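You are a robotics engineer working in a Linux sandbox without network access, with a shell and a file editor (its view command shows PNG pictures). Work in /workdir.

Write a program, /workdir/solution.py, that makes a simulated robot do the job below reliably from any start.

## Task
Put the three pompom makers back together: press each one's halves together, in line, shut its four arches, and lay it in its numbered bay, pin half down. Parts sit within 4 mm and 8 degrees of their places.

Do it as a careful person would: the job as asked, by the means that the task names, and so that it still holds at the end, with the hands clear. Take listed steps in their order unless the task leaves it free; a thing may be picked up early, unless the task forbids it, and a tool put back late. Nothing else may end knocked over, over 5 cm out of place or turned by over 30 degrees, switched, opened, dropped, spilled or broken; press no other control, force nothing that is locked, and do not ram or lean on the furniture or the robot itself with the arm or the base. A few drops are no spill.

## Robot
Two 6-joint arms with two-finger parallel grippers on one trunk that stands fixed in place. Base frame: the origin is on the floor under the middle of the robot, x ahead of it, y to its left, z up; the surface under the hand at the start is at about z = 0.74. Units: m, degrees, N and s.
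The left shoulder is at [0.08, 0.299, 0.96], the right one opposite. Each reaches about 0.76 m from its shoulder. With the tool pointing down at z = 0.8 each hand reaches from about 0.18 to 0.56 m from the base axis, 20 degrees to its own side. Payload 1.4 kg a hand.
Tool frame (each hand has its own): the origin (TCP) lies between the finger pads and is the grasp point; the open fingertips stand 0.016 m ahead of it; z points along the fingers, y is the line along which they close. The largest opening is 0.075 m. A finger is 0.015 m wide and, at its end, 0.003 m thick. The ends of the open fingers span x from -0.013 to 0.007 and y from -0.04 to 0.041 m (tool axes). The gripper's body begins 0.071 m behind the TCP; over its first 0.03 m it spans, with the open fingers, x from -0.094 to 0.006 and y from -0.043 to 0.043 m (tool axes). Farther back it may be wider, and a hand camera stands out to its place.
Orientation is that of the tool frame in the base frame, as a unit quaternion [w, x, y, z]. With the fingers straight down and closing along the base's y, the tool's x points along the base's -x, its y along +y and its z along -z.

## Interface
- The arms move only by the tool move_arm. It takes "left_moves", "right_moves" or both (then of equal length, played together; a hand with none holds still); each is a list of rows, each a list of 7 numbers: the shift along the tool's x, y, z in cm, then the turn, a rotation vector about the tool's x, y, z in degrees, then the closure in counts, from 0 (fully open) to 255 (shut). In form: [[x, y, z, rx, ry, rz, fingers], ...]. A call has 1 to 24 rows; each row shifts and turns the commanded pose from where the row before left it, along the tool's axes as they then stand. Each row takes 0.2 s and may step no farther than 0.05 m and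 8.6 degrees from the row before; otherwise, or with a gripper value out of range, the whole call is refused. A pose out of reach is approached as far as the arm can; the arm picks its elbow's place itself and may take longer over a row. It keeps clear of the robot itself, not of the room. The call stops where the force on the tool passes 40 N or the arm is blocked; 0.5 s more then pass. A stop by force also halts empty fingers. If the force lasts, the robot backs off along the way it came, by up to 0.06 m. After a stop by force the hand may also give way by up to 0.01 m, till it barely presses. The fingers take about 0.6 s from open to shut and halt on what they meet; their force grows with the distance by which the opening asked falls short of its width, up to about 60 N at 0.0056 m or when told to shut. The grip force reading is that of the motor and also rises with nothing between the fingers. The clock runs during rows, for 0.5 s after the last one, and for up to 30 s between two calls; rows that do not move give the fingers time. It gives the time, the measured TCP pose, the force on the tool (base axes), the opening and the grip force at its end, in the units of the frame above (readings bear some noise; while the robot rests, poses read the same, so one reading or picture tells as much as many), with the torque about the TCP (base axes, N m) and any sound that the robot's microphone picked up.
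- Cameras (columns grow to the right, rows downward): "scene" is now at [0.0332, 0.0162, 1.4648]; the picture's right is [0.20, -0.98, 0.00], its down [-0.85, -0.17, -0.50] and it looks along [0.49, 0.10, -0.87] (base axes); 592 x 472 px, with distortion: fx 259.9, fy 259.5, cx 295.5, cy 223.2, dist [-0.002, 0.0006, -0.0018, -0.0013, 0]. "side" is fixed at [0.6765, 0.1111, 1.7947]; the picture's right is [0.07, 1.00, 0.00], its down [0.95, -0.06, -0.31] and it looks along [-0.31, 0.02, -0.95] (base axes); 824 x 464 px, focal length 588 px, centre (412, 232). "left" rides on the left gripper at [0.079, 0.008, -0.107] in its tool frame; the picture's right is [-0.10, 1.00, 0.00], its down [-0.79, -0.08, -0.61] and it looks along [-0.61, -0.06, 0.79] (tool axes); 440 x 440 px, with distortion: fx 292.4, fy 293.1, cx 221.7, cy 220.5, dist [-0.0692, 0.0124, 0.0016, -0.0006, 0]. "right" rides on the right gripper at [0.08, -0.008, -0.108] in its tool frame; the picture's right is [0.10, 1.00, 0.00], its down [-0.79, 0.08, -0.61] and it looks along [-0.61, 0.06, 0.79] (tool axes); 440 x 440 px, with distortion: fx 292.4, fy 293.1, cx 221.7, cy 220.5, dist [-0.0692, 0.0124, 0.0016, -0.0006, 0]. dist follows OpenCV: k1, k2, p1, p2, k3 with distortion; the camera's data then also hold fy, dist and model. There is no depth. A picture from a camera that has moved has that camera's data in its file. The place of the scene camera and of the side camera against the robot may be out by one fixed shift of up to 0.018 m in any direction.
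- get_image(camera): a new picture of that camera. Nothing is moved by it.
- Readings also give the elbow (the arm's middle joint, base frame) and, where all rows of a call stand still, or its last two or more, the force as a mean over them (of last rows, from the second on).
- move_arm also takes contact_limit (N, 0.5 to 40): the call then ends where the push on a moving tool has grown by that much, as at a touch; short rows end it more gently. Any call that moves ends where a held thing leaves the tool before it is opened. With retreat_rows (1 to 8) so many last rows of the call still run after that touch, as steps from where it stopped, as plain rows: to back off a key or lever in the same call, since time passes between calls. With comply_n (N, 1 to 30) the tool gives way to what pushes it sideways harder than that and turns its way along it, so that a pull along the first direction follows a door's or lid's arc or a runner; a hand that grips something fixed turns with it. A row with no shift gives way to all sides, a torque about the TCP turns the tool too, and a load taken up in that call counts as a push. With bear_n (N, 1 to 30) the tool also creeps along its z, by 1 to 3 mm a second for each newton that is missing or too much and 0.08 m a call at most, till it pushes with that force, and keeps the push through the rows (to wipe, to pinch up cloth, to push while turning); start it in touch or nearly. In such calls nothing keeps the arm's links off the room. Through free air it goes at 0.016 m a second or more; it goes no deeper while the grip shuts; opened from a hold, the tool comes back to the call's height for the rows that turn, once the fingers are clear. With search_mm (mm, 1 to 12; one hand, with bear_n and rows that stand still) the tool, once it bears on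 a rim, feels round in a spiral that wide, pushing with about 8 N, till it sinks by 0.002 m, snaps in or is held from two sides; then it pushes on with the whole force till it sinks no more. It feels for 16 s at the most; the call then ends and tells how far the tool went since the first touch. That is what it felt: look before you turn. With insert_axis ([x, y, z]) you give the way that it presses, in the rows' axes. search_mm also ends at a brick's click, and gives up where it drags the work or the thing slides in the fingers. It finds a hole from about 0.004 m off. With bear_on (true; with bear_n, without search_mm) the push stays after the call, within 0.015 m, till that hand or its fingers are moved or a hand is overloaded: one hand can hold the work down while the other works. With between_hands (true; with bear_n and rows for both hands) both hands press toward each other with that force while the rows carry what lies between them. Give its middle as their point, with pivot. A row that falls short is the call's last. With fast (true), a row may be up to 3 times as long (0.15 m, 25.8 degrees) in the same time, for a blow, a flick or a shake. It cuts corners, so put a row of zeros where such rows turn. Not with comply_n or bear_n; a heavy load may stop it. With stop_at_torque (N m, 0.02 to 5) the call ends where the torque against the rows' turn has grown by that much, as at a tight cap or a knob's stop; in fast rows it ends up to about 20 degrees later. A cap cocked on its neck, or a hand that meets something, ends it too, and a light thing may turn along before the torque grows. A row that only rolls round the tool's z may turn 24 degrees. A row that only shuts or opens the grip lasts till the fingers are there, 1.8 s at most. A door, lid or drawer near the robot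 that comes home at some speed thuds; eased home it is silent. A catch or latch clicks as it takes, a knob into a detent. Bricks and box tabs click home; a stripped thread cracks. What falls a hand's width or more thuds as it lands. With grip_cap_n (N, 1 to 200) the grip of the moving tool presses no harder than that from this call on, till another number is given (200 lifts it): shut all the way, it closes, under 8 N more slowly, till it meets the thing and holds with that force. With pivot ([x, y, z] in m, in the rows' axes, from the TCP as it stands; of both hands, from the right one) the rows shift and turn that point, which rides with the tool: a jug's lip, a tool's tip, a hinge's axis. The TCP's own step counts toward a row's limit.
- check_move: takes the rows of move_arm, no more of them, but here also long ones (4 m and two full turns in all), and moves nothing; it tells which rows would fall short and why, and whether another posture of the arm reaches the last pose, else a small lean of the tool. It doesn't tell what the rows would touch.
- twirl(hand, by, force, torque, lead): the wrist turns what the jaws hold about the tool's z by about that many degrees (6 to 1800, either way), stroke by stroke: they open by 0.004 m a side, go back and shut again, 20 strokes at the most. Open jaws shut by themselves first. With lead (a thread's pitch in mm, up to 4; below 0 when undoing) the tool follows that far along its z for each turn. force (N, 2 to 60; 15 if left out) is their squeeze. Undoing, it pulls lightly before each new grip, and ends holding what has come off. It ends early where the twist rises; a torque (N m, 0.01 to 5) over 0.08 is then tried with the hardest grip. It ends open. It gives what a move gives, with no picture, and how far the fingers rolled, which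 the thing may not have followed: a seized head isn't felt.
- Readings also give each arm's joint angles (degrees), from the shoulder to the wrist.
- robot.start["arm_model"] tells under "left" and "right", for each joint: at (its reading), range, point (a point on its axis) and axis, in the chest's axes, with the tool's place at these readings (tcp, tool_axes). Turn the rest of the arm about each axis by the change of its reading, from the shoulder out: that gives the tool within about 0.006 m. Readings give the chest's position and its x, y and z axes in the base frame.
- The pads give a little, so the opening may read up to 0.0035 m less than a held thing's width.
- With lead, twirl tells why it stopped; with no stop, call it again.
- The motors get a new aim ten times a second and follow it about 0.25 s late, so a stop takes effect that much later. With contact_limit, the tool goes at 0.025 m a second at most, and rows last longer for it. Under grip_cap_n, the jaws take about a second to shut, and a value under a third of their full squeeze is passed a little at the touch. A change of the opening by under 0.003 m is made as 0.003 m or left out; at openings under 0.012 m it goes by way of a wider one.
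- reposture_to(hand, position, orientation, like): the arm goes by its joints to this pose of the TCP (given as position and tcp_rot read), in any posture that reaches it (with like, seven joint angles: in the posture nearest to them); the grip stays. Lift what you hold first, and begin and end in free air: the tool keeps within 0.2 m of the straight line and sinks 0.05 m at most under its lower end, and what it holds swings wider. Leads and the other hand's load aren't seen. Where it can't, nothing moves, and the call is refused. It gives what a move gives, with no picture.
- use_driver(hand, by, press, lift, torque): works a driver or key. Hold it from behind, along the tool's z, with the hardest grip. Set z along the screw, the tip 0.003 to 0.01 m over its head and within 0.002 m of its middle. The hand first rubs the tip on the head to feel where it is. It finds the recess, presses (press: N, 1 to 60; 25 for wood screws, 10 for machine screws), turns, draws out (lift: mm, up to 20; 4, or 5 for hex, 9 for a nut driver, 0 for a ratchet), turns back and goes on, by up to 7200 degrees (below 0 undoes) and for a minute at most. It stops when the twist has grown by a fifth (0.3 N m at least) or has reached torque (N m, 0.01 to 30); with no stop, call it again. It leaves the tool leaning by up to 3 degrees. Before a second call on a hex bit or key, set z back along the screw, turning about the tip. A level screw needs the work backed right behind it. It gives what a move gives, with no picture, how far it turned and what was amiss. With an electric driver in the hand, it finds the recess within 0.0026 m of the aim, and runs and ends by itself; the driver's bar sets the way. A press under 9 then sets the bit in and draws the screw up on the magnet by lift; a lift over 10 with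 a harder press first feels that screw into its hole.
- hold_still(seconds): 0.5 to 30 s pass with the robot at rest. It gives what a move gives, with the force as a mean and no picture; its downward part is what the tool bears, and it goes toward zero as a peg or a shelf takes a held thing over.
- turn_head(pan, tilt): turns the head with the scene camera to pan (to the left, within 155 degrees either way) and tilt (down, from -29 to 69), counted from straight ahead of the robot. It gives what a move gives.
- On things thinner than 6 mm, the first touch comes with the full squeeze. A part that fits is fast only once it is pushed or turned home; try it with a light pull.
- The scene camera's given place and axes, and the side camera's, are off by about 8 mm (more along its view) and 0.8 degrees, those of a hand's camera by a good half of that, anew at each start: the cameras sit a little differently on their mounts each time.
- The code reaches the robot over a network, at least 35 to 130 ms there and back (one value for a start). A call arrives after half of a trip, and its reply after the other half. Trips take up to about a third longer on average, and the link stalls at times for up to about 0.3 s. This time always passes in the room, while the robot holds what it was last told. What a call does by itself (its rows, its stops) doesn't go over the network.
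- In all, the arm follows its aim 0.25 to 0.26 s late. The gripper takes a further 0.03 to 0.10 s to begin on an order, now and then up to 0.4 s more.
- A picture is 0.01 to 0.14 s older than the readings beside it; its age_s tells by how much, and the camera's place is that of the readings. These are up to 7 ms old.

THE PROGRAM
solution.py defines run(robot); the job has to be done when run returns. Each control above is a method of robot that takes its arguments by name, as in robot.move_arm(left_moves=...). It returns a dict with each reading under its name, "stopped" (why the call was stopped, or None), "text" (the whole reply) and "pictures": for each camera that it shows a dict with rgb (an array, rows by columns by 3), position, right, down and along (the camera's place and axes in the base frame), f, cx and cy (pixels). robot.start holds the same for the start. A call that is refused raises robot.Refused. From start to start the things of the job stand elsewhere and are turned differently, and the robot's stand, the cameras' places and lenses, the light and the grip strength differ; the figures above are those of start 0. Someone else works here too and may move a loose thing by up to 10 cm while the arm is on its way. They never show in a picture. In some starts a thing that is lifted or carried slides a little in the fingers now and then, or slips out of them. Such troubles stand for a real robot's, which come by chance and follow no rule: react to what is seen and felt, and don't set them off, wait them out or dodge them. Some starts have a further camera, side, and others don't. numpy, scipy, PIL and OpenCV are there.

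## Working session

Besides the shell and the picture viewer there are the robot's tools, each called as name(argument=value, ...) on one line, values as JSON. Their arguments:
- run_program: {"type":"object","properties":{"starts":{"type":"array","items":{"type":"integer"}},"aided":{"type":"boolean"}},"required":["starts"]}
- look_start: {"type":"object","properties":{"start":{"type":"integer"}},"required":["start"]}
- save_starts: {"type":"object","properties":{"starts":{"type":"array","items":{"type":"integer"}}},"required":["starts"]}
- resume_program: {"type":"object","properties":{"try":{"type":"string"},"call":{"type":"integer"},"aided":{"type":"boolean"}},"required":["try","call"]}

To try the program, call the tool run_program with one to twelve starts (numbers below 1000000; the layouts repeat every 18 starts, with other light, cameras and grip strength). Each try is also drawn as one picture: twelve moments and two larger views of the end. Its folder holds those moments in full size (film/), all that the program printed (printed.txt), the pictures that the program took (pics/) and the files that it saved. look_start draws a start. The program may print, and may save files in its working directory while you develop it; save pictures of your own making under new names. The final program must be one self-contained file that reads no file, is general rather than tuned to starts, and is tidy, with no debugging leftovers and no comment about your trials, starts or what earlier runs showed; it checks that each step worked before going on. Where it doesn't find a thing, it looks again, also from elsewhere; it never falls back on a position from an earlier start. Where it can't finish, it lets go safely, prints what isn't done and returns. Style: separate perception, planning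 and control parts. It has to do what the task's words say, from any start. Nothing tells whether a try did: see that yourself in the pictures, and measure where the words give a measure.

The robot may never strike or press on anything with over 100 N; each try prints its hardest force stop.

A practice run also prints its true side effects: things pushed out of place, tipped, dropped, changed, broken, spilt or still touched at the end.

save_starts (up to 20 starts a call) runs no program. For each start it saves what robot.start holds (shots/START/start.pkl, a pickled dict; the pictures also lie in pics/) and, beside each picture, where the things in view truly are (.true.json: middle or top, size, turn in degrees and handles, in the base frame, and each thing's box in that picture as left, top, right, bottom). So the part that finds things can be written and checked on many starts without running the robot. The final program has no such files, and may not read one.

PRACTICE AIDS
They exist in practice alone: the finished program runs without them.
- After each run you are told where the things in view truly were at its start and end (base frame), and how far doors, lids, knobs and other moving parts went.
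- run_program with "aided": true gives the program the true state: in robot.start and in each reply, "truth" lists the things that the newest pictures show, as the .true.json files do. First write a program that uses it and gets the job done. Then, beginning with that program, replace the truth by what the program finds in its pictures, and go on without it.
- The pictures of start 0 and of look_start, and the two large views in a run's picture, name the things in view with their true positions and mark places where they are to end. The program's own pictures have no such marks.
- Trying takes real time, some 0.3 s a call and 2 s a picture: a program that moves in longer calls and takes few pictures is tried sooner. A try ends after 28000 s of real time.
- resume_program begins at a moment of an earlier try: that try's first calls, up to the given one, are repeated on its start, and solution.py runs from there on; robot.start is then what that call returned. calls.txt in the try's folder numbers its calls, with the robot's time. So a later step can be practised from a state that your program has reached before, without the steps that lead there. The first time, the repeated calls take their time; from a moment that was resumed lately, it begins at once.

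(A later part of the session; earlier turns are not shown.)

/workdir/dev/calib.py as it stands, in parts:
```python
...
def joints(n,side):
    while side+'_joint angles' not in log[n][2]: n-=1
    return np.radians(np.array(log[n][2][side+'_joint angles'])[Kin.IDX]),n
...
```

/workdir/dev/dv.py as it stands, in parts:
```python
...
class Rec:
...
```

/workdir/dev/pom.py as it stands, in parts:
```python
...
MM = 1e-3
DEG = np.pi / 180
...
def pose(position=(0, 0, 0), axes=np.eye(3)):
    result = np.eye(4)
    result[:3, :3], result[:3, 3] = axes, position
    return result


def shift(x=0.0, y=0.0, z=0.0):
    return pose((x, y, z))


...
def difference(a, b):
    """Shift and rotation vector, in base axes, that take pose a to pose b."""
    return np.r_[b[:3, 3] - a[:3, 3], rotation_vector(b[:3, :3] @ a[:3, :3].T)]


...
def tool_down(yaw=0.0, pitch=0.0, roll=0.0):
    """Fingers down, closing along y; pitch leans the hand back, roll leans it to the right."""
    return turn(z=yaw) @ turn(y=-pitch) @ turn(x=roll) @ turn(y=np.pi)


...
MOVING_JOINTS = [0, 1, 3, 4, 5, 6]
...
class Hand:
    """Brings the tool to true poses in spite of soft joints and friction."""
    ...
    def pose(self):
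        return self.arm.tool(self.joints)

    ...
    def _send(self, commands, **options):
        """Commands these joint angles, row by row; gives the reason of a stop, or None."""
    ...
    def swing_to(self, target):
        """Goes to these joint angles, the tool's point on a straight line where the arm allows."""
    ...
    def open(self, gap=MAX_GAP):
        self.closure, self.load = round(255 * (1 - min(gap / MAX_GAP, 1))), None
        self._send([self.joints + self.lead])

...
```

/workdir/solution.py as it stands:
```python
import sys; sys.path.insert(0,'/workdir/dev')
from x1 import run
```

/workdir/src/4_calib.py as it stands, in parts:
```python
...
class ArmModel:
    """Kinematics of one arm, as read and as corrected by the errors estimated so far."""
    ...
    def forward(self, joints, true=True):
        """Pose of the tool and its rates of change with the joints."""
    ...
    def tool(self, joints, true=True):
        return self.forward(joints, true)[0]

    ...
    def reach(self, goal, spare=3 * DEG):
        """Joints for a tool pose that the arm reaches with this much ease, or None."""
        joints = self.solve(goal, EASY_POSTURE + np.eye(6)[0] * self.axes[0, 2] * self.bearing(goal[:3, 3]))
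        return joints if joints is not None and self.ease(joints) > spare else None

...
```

run_program(starts=[0])

```text
start 0: the program ran to its end; ended at 85 s after 62 calls; force stops 0; side effects: none; picture: runs/010_start0/film.png
truly, at the start (base frame, m): pin half middle [0.386, 0.203, 0.762], turned 8.0 degrees; pin half middle [0.441, 0.498, 0.762], turned -133.0 degrees; pin half middle [0.45, 0.344, 0.762], turned -1.0 degrees; socket half middle [0.346, -0.232, 0.757], turned 98.0 degrees; socket half middle [0.332, 0.008, 0.757], turned -83.0 degrees; socket half middle [0.477, -0.17, 0.757], turned -42.0 degrees; teal first upper arch middle [0.341, -0.057, 0.754], turned to 168.0 degrees (shut 0.0, open 180.0); teal second upper arch middle [0.322, 0.073, 0.754], turned to 170.0 degrees (shut 0.0, open 180.0); white first upper arch middle [0.339, -0.177, 0.754], turned to 166.0 degrees (shut 0.0, open 180.0); blue second upper arch middle [0.419, -0.121, 0.754], turned to 169.0 degrees (shut 0.0, open 180.0); work board middle [0.436, 0.07, 0.744], turned -90.0 degrees; white second lower arch middle [0.331, 0.196, 0.76], turned to 168.0 degrees (shut 0.0, open 180.0); blue second lower arch middle [0.374, 0.343, 0.761], turned to 170.0 degrees (shut 0.0, open 180.0); white first lower arch middle [0.44, 0.212, 0.76], turned to 172.0 degrees (shut 0.0, open 180.0); teal first lower arch middle [0.397, 0.449, 0.76], turned to 170.0 degrees (shut 0.0, open 180.0); maker holder middle [0.53, 0.067, 0.759], turned -90.0 degrees
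truly, at the end (base frame, m): pin half middle [0.386, 0.203, 0.762], turned 8.0 degrees; pin half middle [0.441, 0.498, 0.762], turned -133.0 degrees; pin half middle [0.45, 0.344, 0.762], turned -1.0 degrees; socket half middle [0.346, -0.232, 0.757], turned 98.0 degrees; socket half middle [0.332, 0.008, 0.757], turned -83.0 degrees; socket half middle [0.477, -0.17, 0.757], turned -42.0 degrees; teal first upper arch middle [0.341, -0.057, 0.754], turned to 168.0 degrees (shut 0.0, open 180.0); white first upper arch middle [0.339, -0.177, 0.754], turned to 166.0 degrees (shut 0.0, open 180.0); blue second upper arch middle [0.419, -0.121, 0.754], turned to 169.0 degrees (shut 0.0, open 180.0); blue second lower arch middle [0.374, 0.343, 0.761], turned to 170.0 degrees (shut 0.0, open 180.0); teal first lower arch middle [0.397, 0.449, 0.76], turned to 170.0 degrees (shut 0.0, open 180.0); white second upper arch middle [0.355, -0.286, 0.754], turned to 171.0 degrees (shut 0.0, open 180.0); teal second upper arch middle [0.322, 0.073, 0.754], turned to 170.0 degrees (shut 0.0, open 180.0); work board middle [0.436, 0.07, 0.744], turned -90.0 degrees; blue first upper arch middle [0.536, -0.218, 0.754], turned to 170.0 degrees (shut 0.0, open 180.0); white second lower arch middle [0.331, 0.196, 0.76], turned to 168.0 degrees (shut 0.0, open 180.0)
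truly, parts that move: teal first upper arch turns from 0 (shut) to 180 (open) degrees: 168 at the start, 168 to 168 on the way, 168 at the end; teal second upper arch turns from 0 (shut) to 180 (open) degrees: 170 at the start, 170 to 170 on the way, 170 at the end; white first upper arch turns from 0 (shut) to 180 (open) degrees: 166 at the start, 166 to 166 on the way, 166 at the end; blue second upper arch turns from 0 (shut) to 180 (open) degrees: 169 at the start, 169 to 169 on the way, 169 at the end; white second lower arch turns from 0 (shut) to 180 (open) degrees: 168 at the start, 168 to 168 on the way, 168 at the end; blue second lower arch turns from 0 (shut) to 180 (open) degrees: 170 at the start, 170 to 170 on the way, 170 at the end; white first lower arch turns from 0 (shut) to 180 (open) degrees: 172 at the start, 172 to 172 on the way, 172 at the end; teal first lower arch turns from 0 (shut) to 180 (open) degrees: 170 at the start, 170 to 170 on the way, 170 at the end
fingers 0.94 True [10.26  2.6  -6.93]
right fingers 0.91 True [0.25 1.56 1.57]
  err [-0.8 0.1 0.5 | -0.1 -0.1 -0.2]
3 right holder agr 0.8 moved [-16.2 -2.5 -8.9 | 0.9 5.2 2.3] -> (543.0,64.2,0.0 yaw 2.6 tilt 0.2) [] True
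  err [1.0 -0.5 1.9 | 0.1 -0.2 0.3]
5 right holder agr 0.7 moved [-2.2 1.0 -1.0 | -0.4 0.8 -0.0] -> (540.2,63.5,-0.0 yaw 2.5 tilt 0.5) [] True
  err [-1.3 0.4 -6.8 | -0.0 0.8 -0.2]
7 right holder agr 0.74 moved [3.5 -1.3 4.6 | 1.5 -1.1 0.0] -> (541.7,58.1,0.4 yaw 1.2 tilt 0.5) [] True
  err [-1.8 -3.3 3.4 | -0.8 -0.2 -0.2]
10 left holder agr 0.75 moved [-7.2 -5.9 4.5 | -3.3 -1.8 -1.7] -> (533.0,66.8,-0.0 yaw 1.3 tilt 0.1) [] True
  err [0.1 0.7 -1.1 | 0.2 0.0 0.0]
12 left holder agr 0.64 moved [1.1 2.6 1.2 | 0.4 -0.0 0.3] -> (531.0,69.3,0.3 yaw 2.1 tilt 0.2) [] True
  err [-0.3 0.9 -4.5 | 0.4 0.7 -0.1]
14 left holder agr 0.64 moved [-1.3 -1.9 0.9 | -0.1 -0.1 -0.2] -> (530.2,67.7,0.6 yaw 1.7 tilt 0.1) [] True
[-0.02  0.69 -0.67  2.95  1.83  1.8 ] [ 1.07 -0.81  0.44 -2.52  4.62  0.28]
== state cal at call 16
far [-1.2 0.5 0.7 | 0.4 0.4 0.2]
20 [0.3 0.6 -2.2 | -0.0 0.0 -0.4] [-0.6 -0.6 0.5 | -0.2 0.2 0.0] [2.4 1.1 -0.1 | 0.4 -0.4 -0.1]
20 [-1.2 -1.2 0.1 | -0.2 0.1 -0.2] [0.4 1.4 2.2 | -0.0 -0.2 0.3] [1.3 -1.2 -0.3 | 0.1 -0.2 -0.2]
8 [-3.1 -0.4 0.2 | -0.2 0.3 0.2] [3.3 0.5 0.1 | 0.3 -0.6 -0.1] [-2.7 -0.2 0.8 | -0.4 0.5 0.3]
8 [0.6 -0.1 -2.5 | 0.1 0.2 0.0] [-2.0 -3.5 -1.4 | -0.9 0.5 0.0] [2.4 3.8 1.1 | 0.8 -0.7 -0.3]
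8 [-0.4 -0.9 0.2 | -0.1 0.3 0.1] [-0.0 0.5 -0.3 | 0.1 -0.2 -0.0] [-1.1 -1.3 1.2 | -0.1 0.3 -0.1]
4 [1.2 0.5 -1.9 | -0.0 0.0 -0.1] [-2.1 -1.3 0.9 | 0.1 0.1 0.2] [0.9 1.3 3.0 | -0.1 -0.5 0.2]
4 [-0.1 -2.5 -0.2 | -0.0 0.1 -0.1] [1.0 0.0 -0.2 | -0.1 0.1 0.0] [0.6 2.7 -0.8 | 0.4 -0.2 -0.0]
4 [-2.8 -0.5 1.1 | -0.4 0.7 -0.1] [1.5 1.3 -0.5 | 0.4 -0.4 -0.2] [-0.4 -2.9 0.2 | -0.8 0.1 0.1]
2 [2.6 1.6 0.4 | 0.6 -0.9 -0.2] [-2.7 -2.0 -0.3 | -0.5 0.9 0.0] [0.5 1.5 -0.7 | 0.1 -0.1 0.2]
2 [0.6 0.4 -1.0 | -0.1 -0.1 -0.0] [-3.2 -2.3 0.4 | -0.0 0.9 -0.3] [3.6 1.5 1.5 | -0.1 -1.0 0.1]
2 [-0.2 -0.7 -2.5 | -0.0 0.1 0.0] [-2.8 -1.3 0.2 | -0.1 0.6 0.2] [2.1 1.8 0.9 | 0.2 -0.6 -0.1]
2 [-0.8 -1.1 1.2 | -0.2 0.2 0.1] [0.3 0.2 -1.6 | -0.1 0.1 0.1] [-3.1 -2.4 -2.5 | -0.1 1.1 -0.3]
1 [0.7 0.5 0.6 | 0.2 -0.2 -0.0] [-1.6 0.4 -0.9 | -0.1 0.2 0.1] [0.3 -0.1 0.0 | 0.1 0.0 0.0]
1 [0.5 1.1 0.5 | 0.0 -0.2 -0.0] [-0.1 -0.0 -0.1 | -0.1 -0.0 -0.1] [-0.2 -0.1 -0.2 | -0.1 -0.0 -0.1]
1 [0.0 -0.0 1.2 | 0.2 0.0 -0.1] [2.4 0.7 0.1 | 0.2 -0.8 0.4] [-2.4 0.4 1.2 | 0.2 0.6 0.4]
```

```bash
cd /workdir; cat > dev/x2.py <<'E'
from dv import *
def run(robot):
    robot=Rec(robot); out={}
    rng=np.random.default_rng(1)
    for side in ('right','left'):
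        h=Hand(robot,side)
        h.swing_to(h.arm.reach(shift(0.36,-0.1 if side=='right' else 0.2,0.86)@tool_down(0.3*-h.sign,0.2)))
        cmd=h.joints+h.lead; q0=cmd.copy(); log=[(cmd.copy(),h.joints.copy(),0)]; sgn=np.ones(6)
        for k in range(130):
            flip=(rng.random(6)<0.15)|((cmd-q0)*sgn>2.5*DEG); sgn=np.where(flip,-sgn,sgn)
            d=sgn*rng.choice([0,0.05,0.1,0.15,0.2,0.3,0.5,0.9],6)*DEG
            n=int(rng.choice([1,1,4]))
            h.lead=cmd-h.joints
            h._send([cmd+d*(i+1)/n for i in range(n)]); cmd=cmd+d
            log.append((cmd.copy(),h.joints.copy(),n))
        out[side]=log
        h.lead=np.zeros(6); h.swing_to(h.arm.reach(shift(0.3,0.4*h.sign,0.92)@tool_down()))
    pickle.dump(out,open('fric.pkl','wb'))
E
sed -i 's/from x[0-9a-z]* import/from x2 import/' solution.py
```

```text
(no output)
```

run_program(starts=[0])

```text
start 0: the program ran to its end; ended at 288 s after 264 calls; force stops 0; side effects: none; picture: runs/011_start0/film.png
truly, at the start (base frame, m): pin half middle [0.386, 0.203, 0.762], turned 8.0 degrees; pin half middle [0.441, 0.498, 0.762], turned -133.0 degrees; pin half middle [0.45, 0.344, 0.762], turned -1.0 degrees; socket half middle [0.346, -0.232, 0.757], turned 98.0 degrees; socket half middle [0.332, 0.008, 0.757], turned -83.0 degrees; socket half middle [0.477, -0.17, 0.757], turned -42.0 degrees; teal first upper arch middle [0.341, -0.057, 0.754], turned to 168.0 degrees (shut 0.0, open 180.0); teal second upper arch middle [0.322, 0.073, 0.754], turned to 170.0 degrees (shut 0.0, open 180.0); white first upper arch middle [0.339, -0.177, 0.754], turned to 166.0 degrees (shut 0.0, open 180.0); blue second upper arch middle [0.419, -0.121, 0.754],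 turned to 169.0 degrees (shut 0.0, open 180.0); work board middle [0.436, 0.07, 0.744], turned -90.0 degrees; white second lower arch middle [0.331, 0.196, 0.76], turned to 168.0 degrees (shut 0.0, open 180.0); blue second lower arch middle [0.374, 0.343, 0.761], turned to 170.0 degrees (shut 0.0, open 180.0); white first lower arch middle [0.44, 0.212, 0.76], turned to 172.0 degrees (shut 0.0, open 180.0); teal first lower arch middle [0.397, 0.449, 0.76], turned to 170.0 degrees (shut 0.0, open 180.0); maker holder middle [0.53, 0.067, 0.759], turned -90.0 degrees
truly, at the end (base frame, m): pin half middle [0.386, 0.203, 0.762], turned 8.0 degrees; pin half middle [0.441, 0.498, 0.762], turned -133.0 degrees; pin half middle [0.45, 0.344, 0.762], turned -1.0 degrees; socket half middle [0.346, -0.232, 0.757], turned 98.0 degrees; socket half middle [0.332, 0.008, 0.757], turned -83.0 degrees; socket half middle [0.477, -0.17, 0.757], turned -42.0 degrees; blue second lower arch middle [0.374, 0.343, 0.761], turned to 170.0 degrees (shut 0.0, open 180.0); teal first lower arch middle [0.397, 0.449, 0.76], turned to 170.0 degrees (shut 0.0, open 180.0); white second upper arch middle [0.355, -0.286, 0.754], turned to 171.0 degrees (shut 0.0, open 180.0); white second lower arch middle [0.331, 0.196, 0.76], turned to 168.0 degrees (shut 0.0, open 180.0); white first lower arch middle [0.44, 0.212, 0.76], turned to 172.0 degrees (shut 0.0, open 180.0); blue first lower arch middle [0.526, 0.344, 0.761], turned to 168.0 degrees (shut 0.0, open 180.0); white first upper arch middle [0.339, -0.177, 0.754], turned to 166.0 degrees (shut 0.0, open 180.0); teal second lower arch middle [0.485, 0.547, 0.76], turned to 169.0 degrees (shut 0.0, open 180.0); blue first upper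 arch middle [0.536, -0.218, 0.754], turned to 170.0 degrees (shut 0.0, open 180.0); pompom kit box middle [0.344, -0.709, 0.758], turned 3.0 degrees
truly, parts that move: teal first upper arch turns from 0 (shut) to 180 (open) degrees: 168 at the start, 168 to 168 on the way, 168 at the end; teal second upper arch turns from 0 (shut) to 180 (open) degrees: 170 at the start, 170 to 170 on the way, 170 at the end; white first upper arch turns from 0 (shut) to 180 (open) degrees: 166 at the start, 166 to 166 on the way, 166 at the end; blue second upper arch turns from 0 (shut) to 180 (open) degrees: 169 at the start, 169 to 169 on the way, 169 at the end; white second lower arch turns from 0 (shut) to 180 (open) degrees: 168 at the start, 168 to 168 on the way, 168 at the end; blue second lower arch turns from 0 (shut) to 180 (open) degrees: 170 at the start, 170 to 170 on the way, 170 at the end; white first lower arch turns from 0 (shut) to 180 (open) degrees: 172 at the start, 172 to 172 on the way, 172 at the end; teal first lower arch turns from 0 (shut) to 180 (open) degrees: 170 at the start, 170 to 170 on the way, 170 at the end
```

```bash
cd /workdir; cat > dev/plot.py <<'E'
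import numpy as np,cv2
COL=[(200,0,0),(0,0,220),(0,150,0),(160,0,160),(0,140,200),(90,90,90)]
def panel(series,w=700,h=260,title='',dots=True,line=True):
    im=np.full((h,w,3),255,np.uint8)
    X=np.concatenate([s[0] for s in series]);Y=np.concatenate([s[1] for s in series])
    x0,x1,y0,y1=X.min(),X.max(),Y.min(),Y.max()
    f=lambda x,y:(int(40+(x-x0)/(x1-x0+1e-9)*(w-50)),int(h-15-(y-y0)/(y1-y0+1e-9)*(h-30)))
    for y in np.linspace(y0,y1,5): cv2.line(im,f(x0,y),f(x1,y),(225,)*3); cv2.putText(im,f'{y:.2f}',(0,f(x0,y)[1]+4),0,0.35,(0,0,0))
    for x in np.linspace(x0,x1,5): cv2.putText(im,f'{x:.2f}',(f(x,y0)[0]-20,h-3),0,0.35,(0,0,0))
    for (xs,ys),c in zip(series,COL*5):
        p=np.array([f(x,y) for x,y in zip(xs,ys)],np.int32)
        if line: cv2.polylines(im,[p],False,c,1,cv2.LINE_AA)
        if dots:
            for q in p: cv2.circle(im,tuple(int(v) for v in q),2,c,-1)
    cv2.putText(im,title,(50,12),0,0.45,(0,0,0)); return im
def save(name,ims,cols):
    while len(ims)%cols: ims.append(np.zeros_like(ims[0]))
    cv2.imwrite(name,np.vstack([np.hstack(ims[i:i+cols]) for i in range(0,len(ims),cols)]))
E
python - <<'E'
import sys;sys.path.insert(0,'dev')
import pickle,numpy as np
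from plot import *
o=pickle.load(open('runs/011_start0/fric.pkl','rb'))
log=o['right']; c=np.degrees([l[0] for l in log]); m=np.degrees([l[1] for l in log]); k=np.arange(len(c))
ims=[]
for j in range(6):
    ims+=[panel([(k,c[:,j]),(k,m[:,j])],900,220,f'j{j+1}'),panel([(k,c[:,j]-m[:,j])],600,220,'lead')]
save('tmp/p.png',[np.hstack(ims[i:i+2]) for i in range(0,12,2)],1)
E
```

```text
(no output)
```

View /workdir/tmp/p.png

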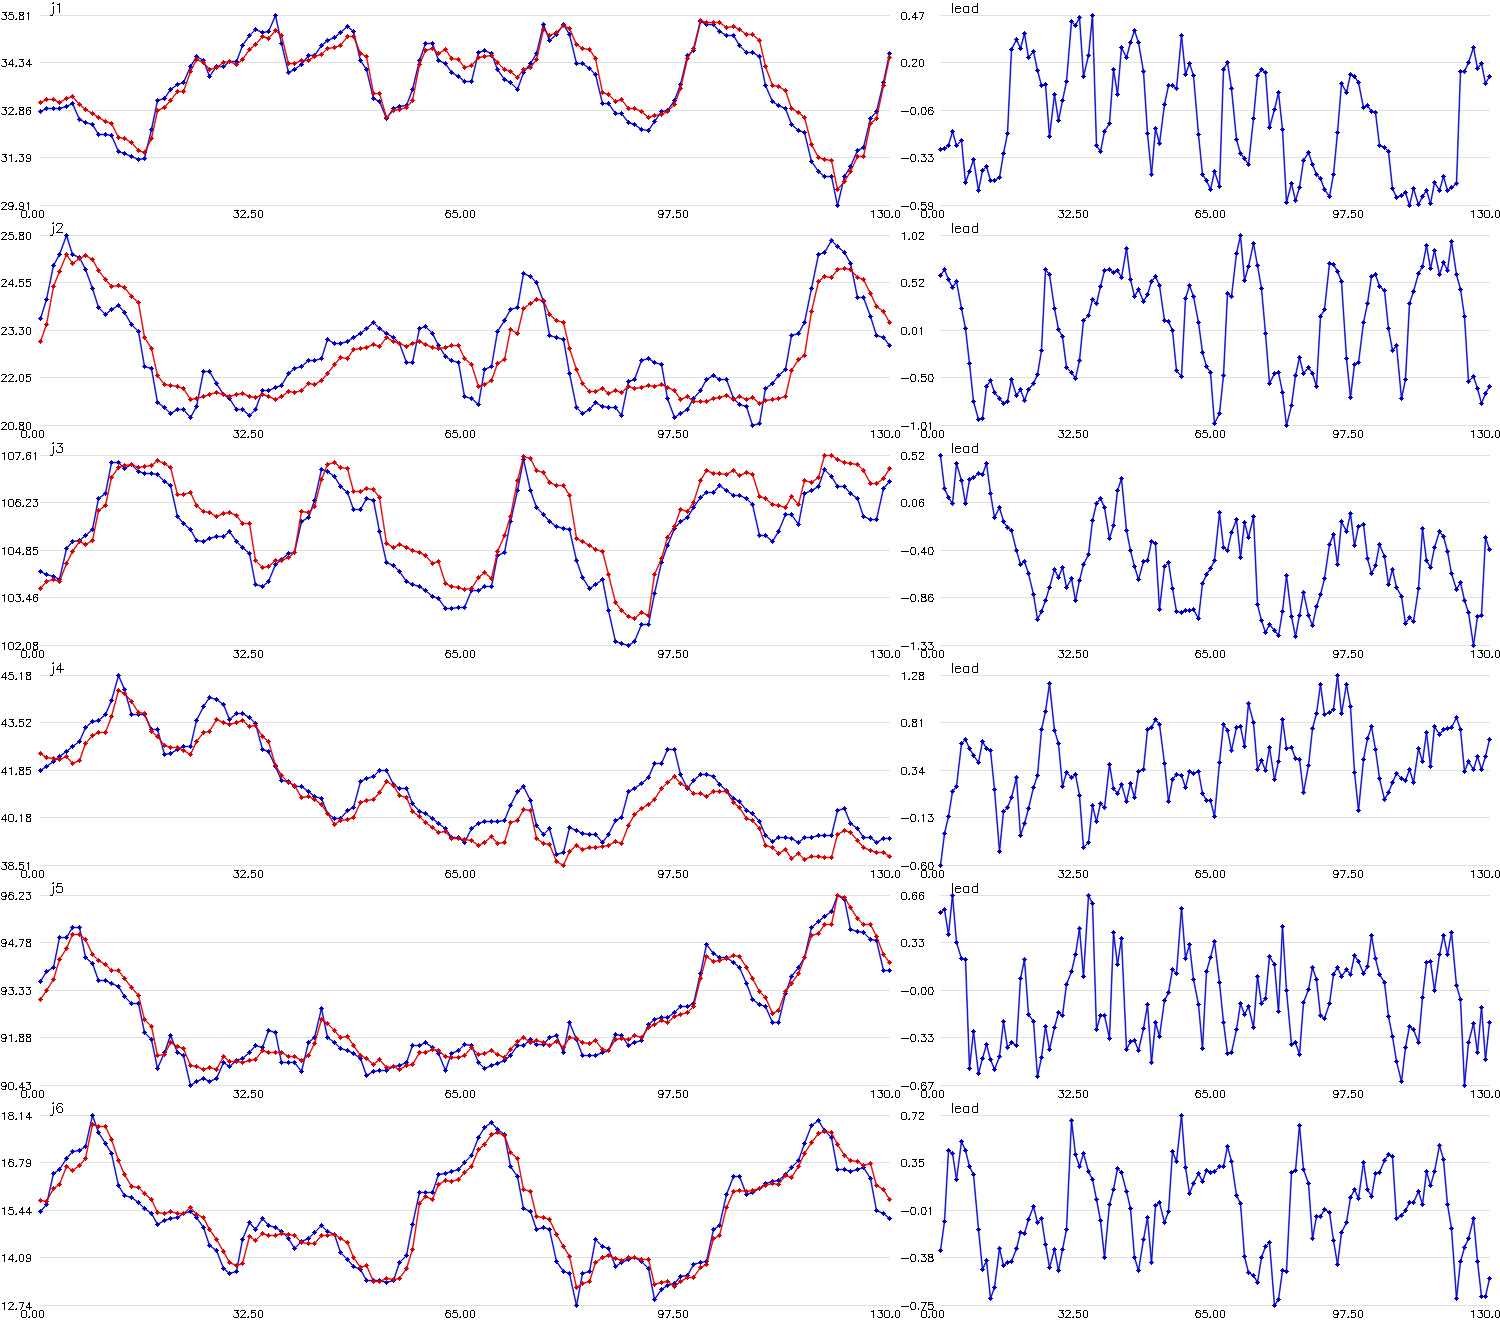

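```bash
cd /workdir; python - <<'E'
import sys;sys.path.insert(0,'dev')
import pickle,numpy as np
from plot import *
o=pickle.load(open('runs/011_start0/fric.pkl','rb'))
ims=[]
for j in range(6):
  for side in o:
    log=o[side]; c=np.degrees([l[0] for l in log])[:,j]; m=np.degrees([l[1] for l in log])[:,j]; n=np.array([l[2] for l in log])[1:]
    u=c[1:]-m[:-1]; d=np.diff(m); ok=np.arange(len(u))>15
    ims.append(panel([(u[ok&(n==1)],d[ok&(n==1)]),(u[ok&(n==4)],d[ok&(n==4)])],420,300,f'{side} j{j+1}',line=False))
save('tmp/p.png',ims,4)
E
sed -n 5,12p runs/011_start0/calls_full.txt | cut -c1-900
```

```text
left_contact_force: [0.1, 0.2, 0.0]
left_torque: [0.01, 0.02, 0.03]
left_finger_gap: 0.0749
left_grip_force: 0.0
left_joint angles: [2.5, -3.2, 0.0, 96.2, 86.7, 89.8, 2.5]
left_elbow: [0.0649, 0.3, 1.2241]
right_position: [0.3594, -0.1011, 0.8605]
right_tcp_rot: [0.097, -0.148, 0.984, 0.015]
```

View /workdir/tmp/p.png

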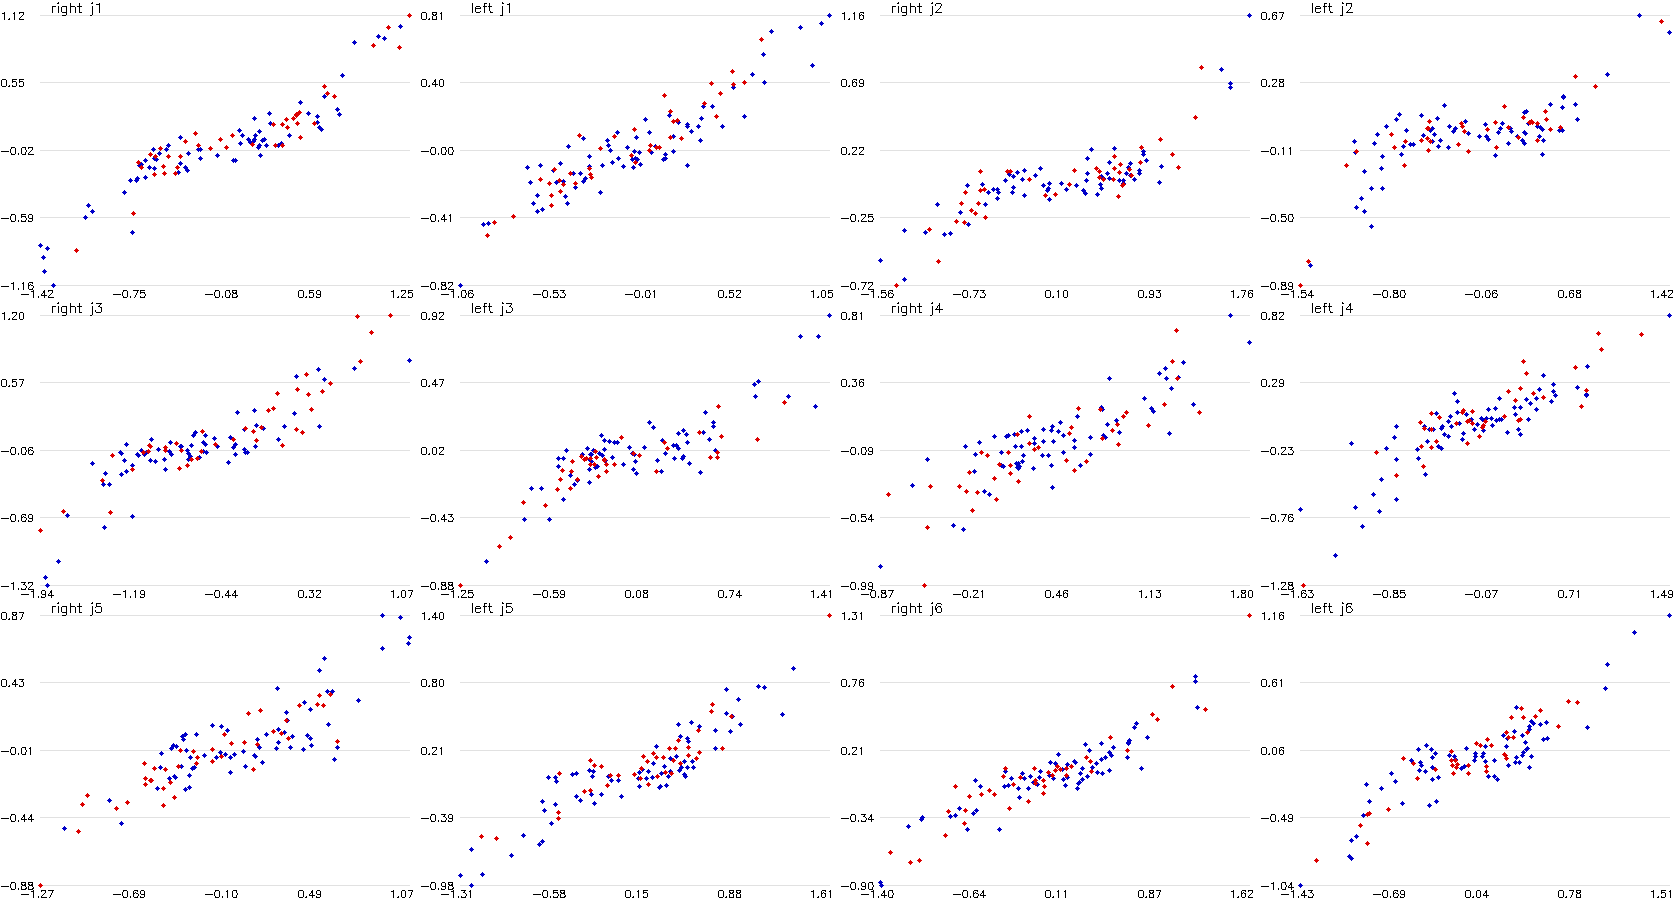

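```bash
cd /workdir; export OMP_NUM_THREADS=1; cat > tmp/fr.py <<'E'
import sys,re;sys.path.insert(0,'dev')
from dv import *
from plot import *
st=pickle.load(open('shots/0/start.pkl','rb'))
txt=open('runs/011_start0/calls_full.txt').read().split('\n#')
o=pickle.load(open('runs/011_start0/fric.pkl','rb'))
def get(t,k): return np.array(eval(re.search(k+r': (\[.*?\])',t).group(1)))
ims=[];D={}
for side,first in (('right',0),('left',132)):
    a=ArmModel(st,side); T=txt[first:first+131]
    J=np.array([get(t,side+'_joint angles')[MOVING_JOINTS] for t in T])
    P=[pose(get(t,side+'_position'),Rotation.from_quat(np.roll(get(t,side+'_tcp_rot'),-1)).as_matrix()) for t in T]
    d=np.array([difference(a.tool(j*DEG,False),p) for j,p in zip(J,P)])
    print(side,'mean',d.mean(0)/[MM,MM,MM,DEG,DEG,DEG],'sd',d.std(0)/[MM,MM,MM,DEG,DEG,DEG])
    # idle arm
    other='left' if side=='right' else 'right'
    print(' idle',np.array([get(t,other+'_joint angles') for t in T]).std(0),np.array([get(t,other+'_position') for t in T]).std(0)*1e3,np.array([get(t,other+'_tcp_rot') for t in T]).std(0)*1e3)
    c=np.degrees([l[0] for l in o[side]]); n=np.array([l[2] for l in o[side]])[1:]; D[side]=(c,J,P)
    for j in range(6):
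        u=c[1:,j]-J[:-1,j]; dd=np.diff(J[:,j]); ok=np.arange(len(u))>15
        ims.append(panel([(u[ok&(n==1)],dd[ok&(n==1)]),(u[ok&(n==4)],dd[ok&(n==4)])],420,300,f'{side} j{j+1}',line=False))
save('tmp/p.png',ims,3); pickle.dump(D,open('tmp/fricD.pkl','wb'))
E
python tmp/fr.py
```

```text
right mean [-0.21 -0.21 -0.26  0.    0.   -0.02] sd [0.24 0.22 0.22 0.06 0.07 0.07]
 idle [0.   0.   0.   0.   0.   0.04 0.  ] [0.02 0.04 0.03] [0. 0. 0. 0.]
left mean [-0.05 -0.2  -0.23  0.01 -0.   -0.02] sd [0.25 0.21 0.22 0.06 0.06 0.07]
 idle [0.08 0.07 0.   0.12 0.05 0.07 0.07] [0.37 0.44 0.18] [0.   0.17 0.   0.67]
```

View /workdir/tmp/p.png

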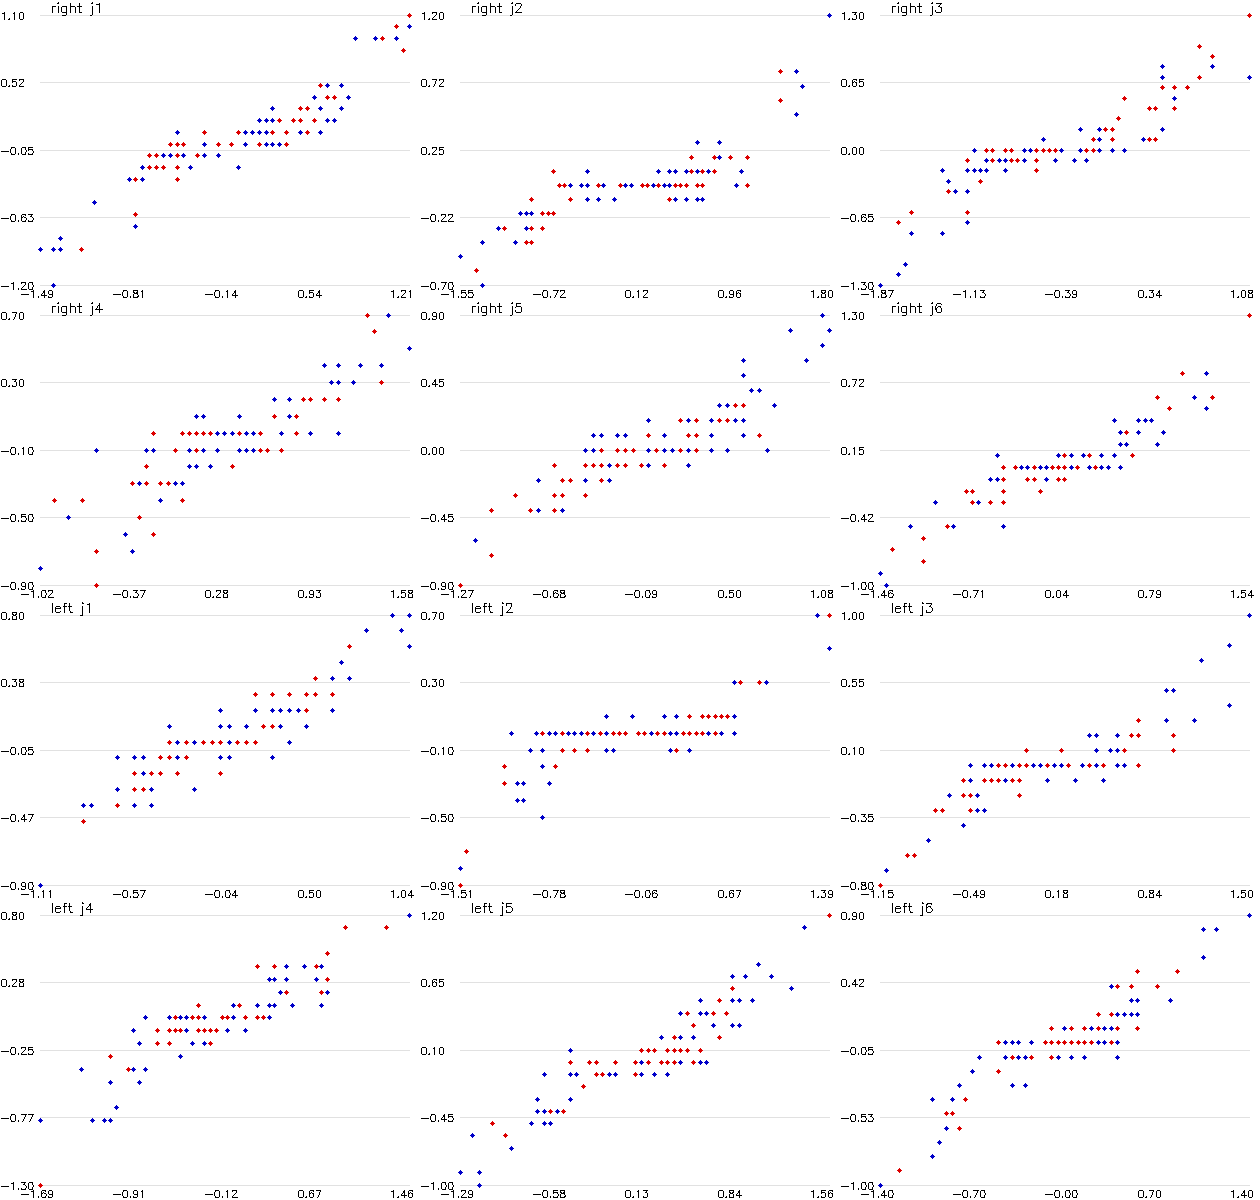

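```bash
cd /workdir; export OMP_NUM_THREADS=1; cat > tmp/fr2.py <<'E'
import sys;sys.path.insert(0,'dev')
from dv import *
st=pickle.load(open('shots/0/start.pkl','rb')); D=pickle.load(open('tmp/fricD.pkl','rb'))
F={}
for side,(c,J,P) in D.items():
    a=ArmModel(st,side); Q=[]
    for j,p in zip(J,P):
        t,r=a.forward(j*DEG,False); Q.append(j+np.linalg.pinv(r[:3])@(p-t)[:3,3]/DEG)
    F[side]=(c,np.array(Q))
def ev(c,q,b,w,k,clip):
    lead=0;e=[]
    for i in range(1,len(c)):
        u=lead+c[i]-c[i-1]; d=q[i]-q[i-1]
        pred=np.sign(u)*max(abs(u)-b,0)*(1-k)+k*u
        if i>8: e.append(d-pred)
        lead=u-d
        if abs(d)>0.15: lead+=w*(b*np.sign(d)-lead)
        lead=np.clip(lead,-clip*b,clip*b)
    return np.std(e)
for j in range(6):
    for side in F:
        c,q=F[side]
        res=sorted((ev(c[:,j],q[:,j],b,w,k,cl),b,w,k,cl) for b in np.arange(.2,1,.05) for w in (0,.3,.6,1) for k in (0,.05,.1,.2) for cl in (1,1.25,1.5))
        r0=[r for r in res if r[2:]==(.3,0,1.25)][0]; r1=[r for r in res if r[2:]==(1,0,1)][0]
        print(j+1,side,np.round(res[0],3).tolist(),np.round(r0,3).tolist(),np.round(r1,3).tolist())
E
python tmp/fr2.py
```

```text
1 right [0.086, 0.4, 0.3, 0.2, 1.0] [0.093, 0.3, 0.3, 0.0, 1.25] [0.101, 0.25, 1.0, 0.0, 1.0]
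1 left [0.105, 0.3, 0.0, 0.2, 1.25] [0.116, 0.25, 0.3, 0.0, 1.25] [0.125, 0.2, 1.0, 0.0, 1.0]
2 right [0.104, 0.95, 0.0, 0.1, 1.0] [0.116, 0.7, 0.3, 0.0, 1.25] [0.136, 0.7, 1.0, 0.0, 1.0]
2 left [0.089, 0.8, 0.3, 0.1, 1.0] [0.094, 0.7, 0.3, 0.0, 1.25] [0.098, 0.7, 1.0, 0.0, 1.0]
3 right [0.137, 0.45, 0.3, 0.1, 1.25] [0.139, 0.4, 0.3, 0.0, 1.25] [0.162, 0.3, 1.0, 0.0, 1.0]
3 left [0.099, 0.45, 0.3, 0.1, 1.25] [0.102, 0.45, 0.3, 0.0, 1.25] [0.121, 0.4, 1.0, 0.0, 1.0]
4 right [0.158, 0.4, 0.3, 0.1, 1.5] [0.163, 0.35, 0.3, 0.0, 1.25] [0.17, 0.3, 1.0, 0.0, 1.0]
4 left [0.135, 0.7, 0.0, 0.2, 1.0] [0.149, 0.45, 0.3, 0.0, 1.25] [0.17, 0.35, 1.0, 0.0, 1.0]
5 right [0.12, 0.45, 0.0, 0.2, 1.25] [0.129, 0.35, 0.3, 0.0, 1.25] [0.154, 0.35, 1.0, 0.0, 1.0]
5 left [0.126, 0.4, 0.0, 0.2, 1.5] [0.149, 0.3, 0.3, 0.0, 1.25] [0.165, 0.2, 1.0, 0.0, 1.0]
6 right [0.119, 0.5, 0.3, 0.1, 1.25] [0.126, 0.45, 0.3, 0.0, 1.25] [0.145, 0.45, 1.0, 0.0, 1.0]
6 left [0.111, 0.45, 0.0, 0.2, 1.0] [0.117, 0.4, 0.3, 0.0, 1.25] [0.148, 0.35, 1.0, 0.0, 1.0]
```

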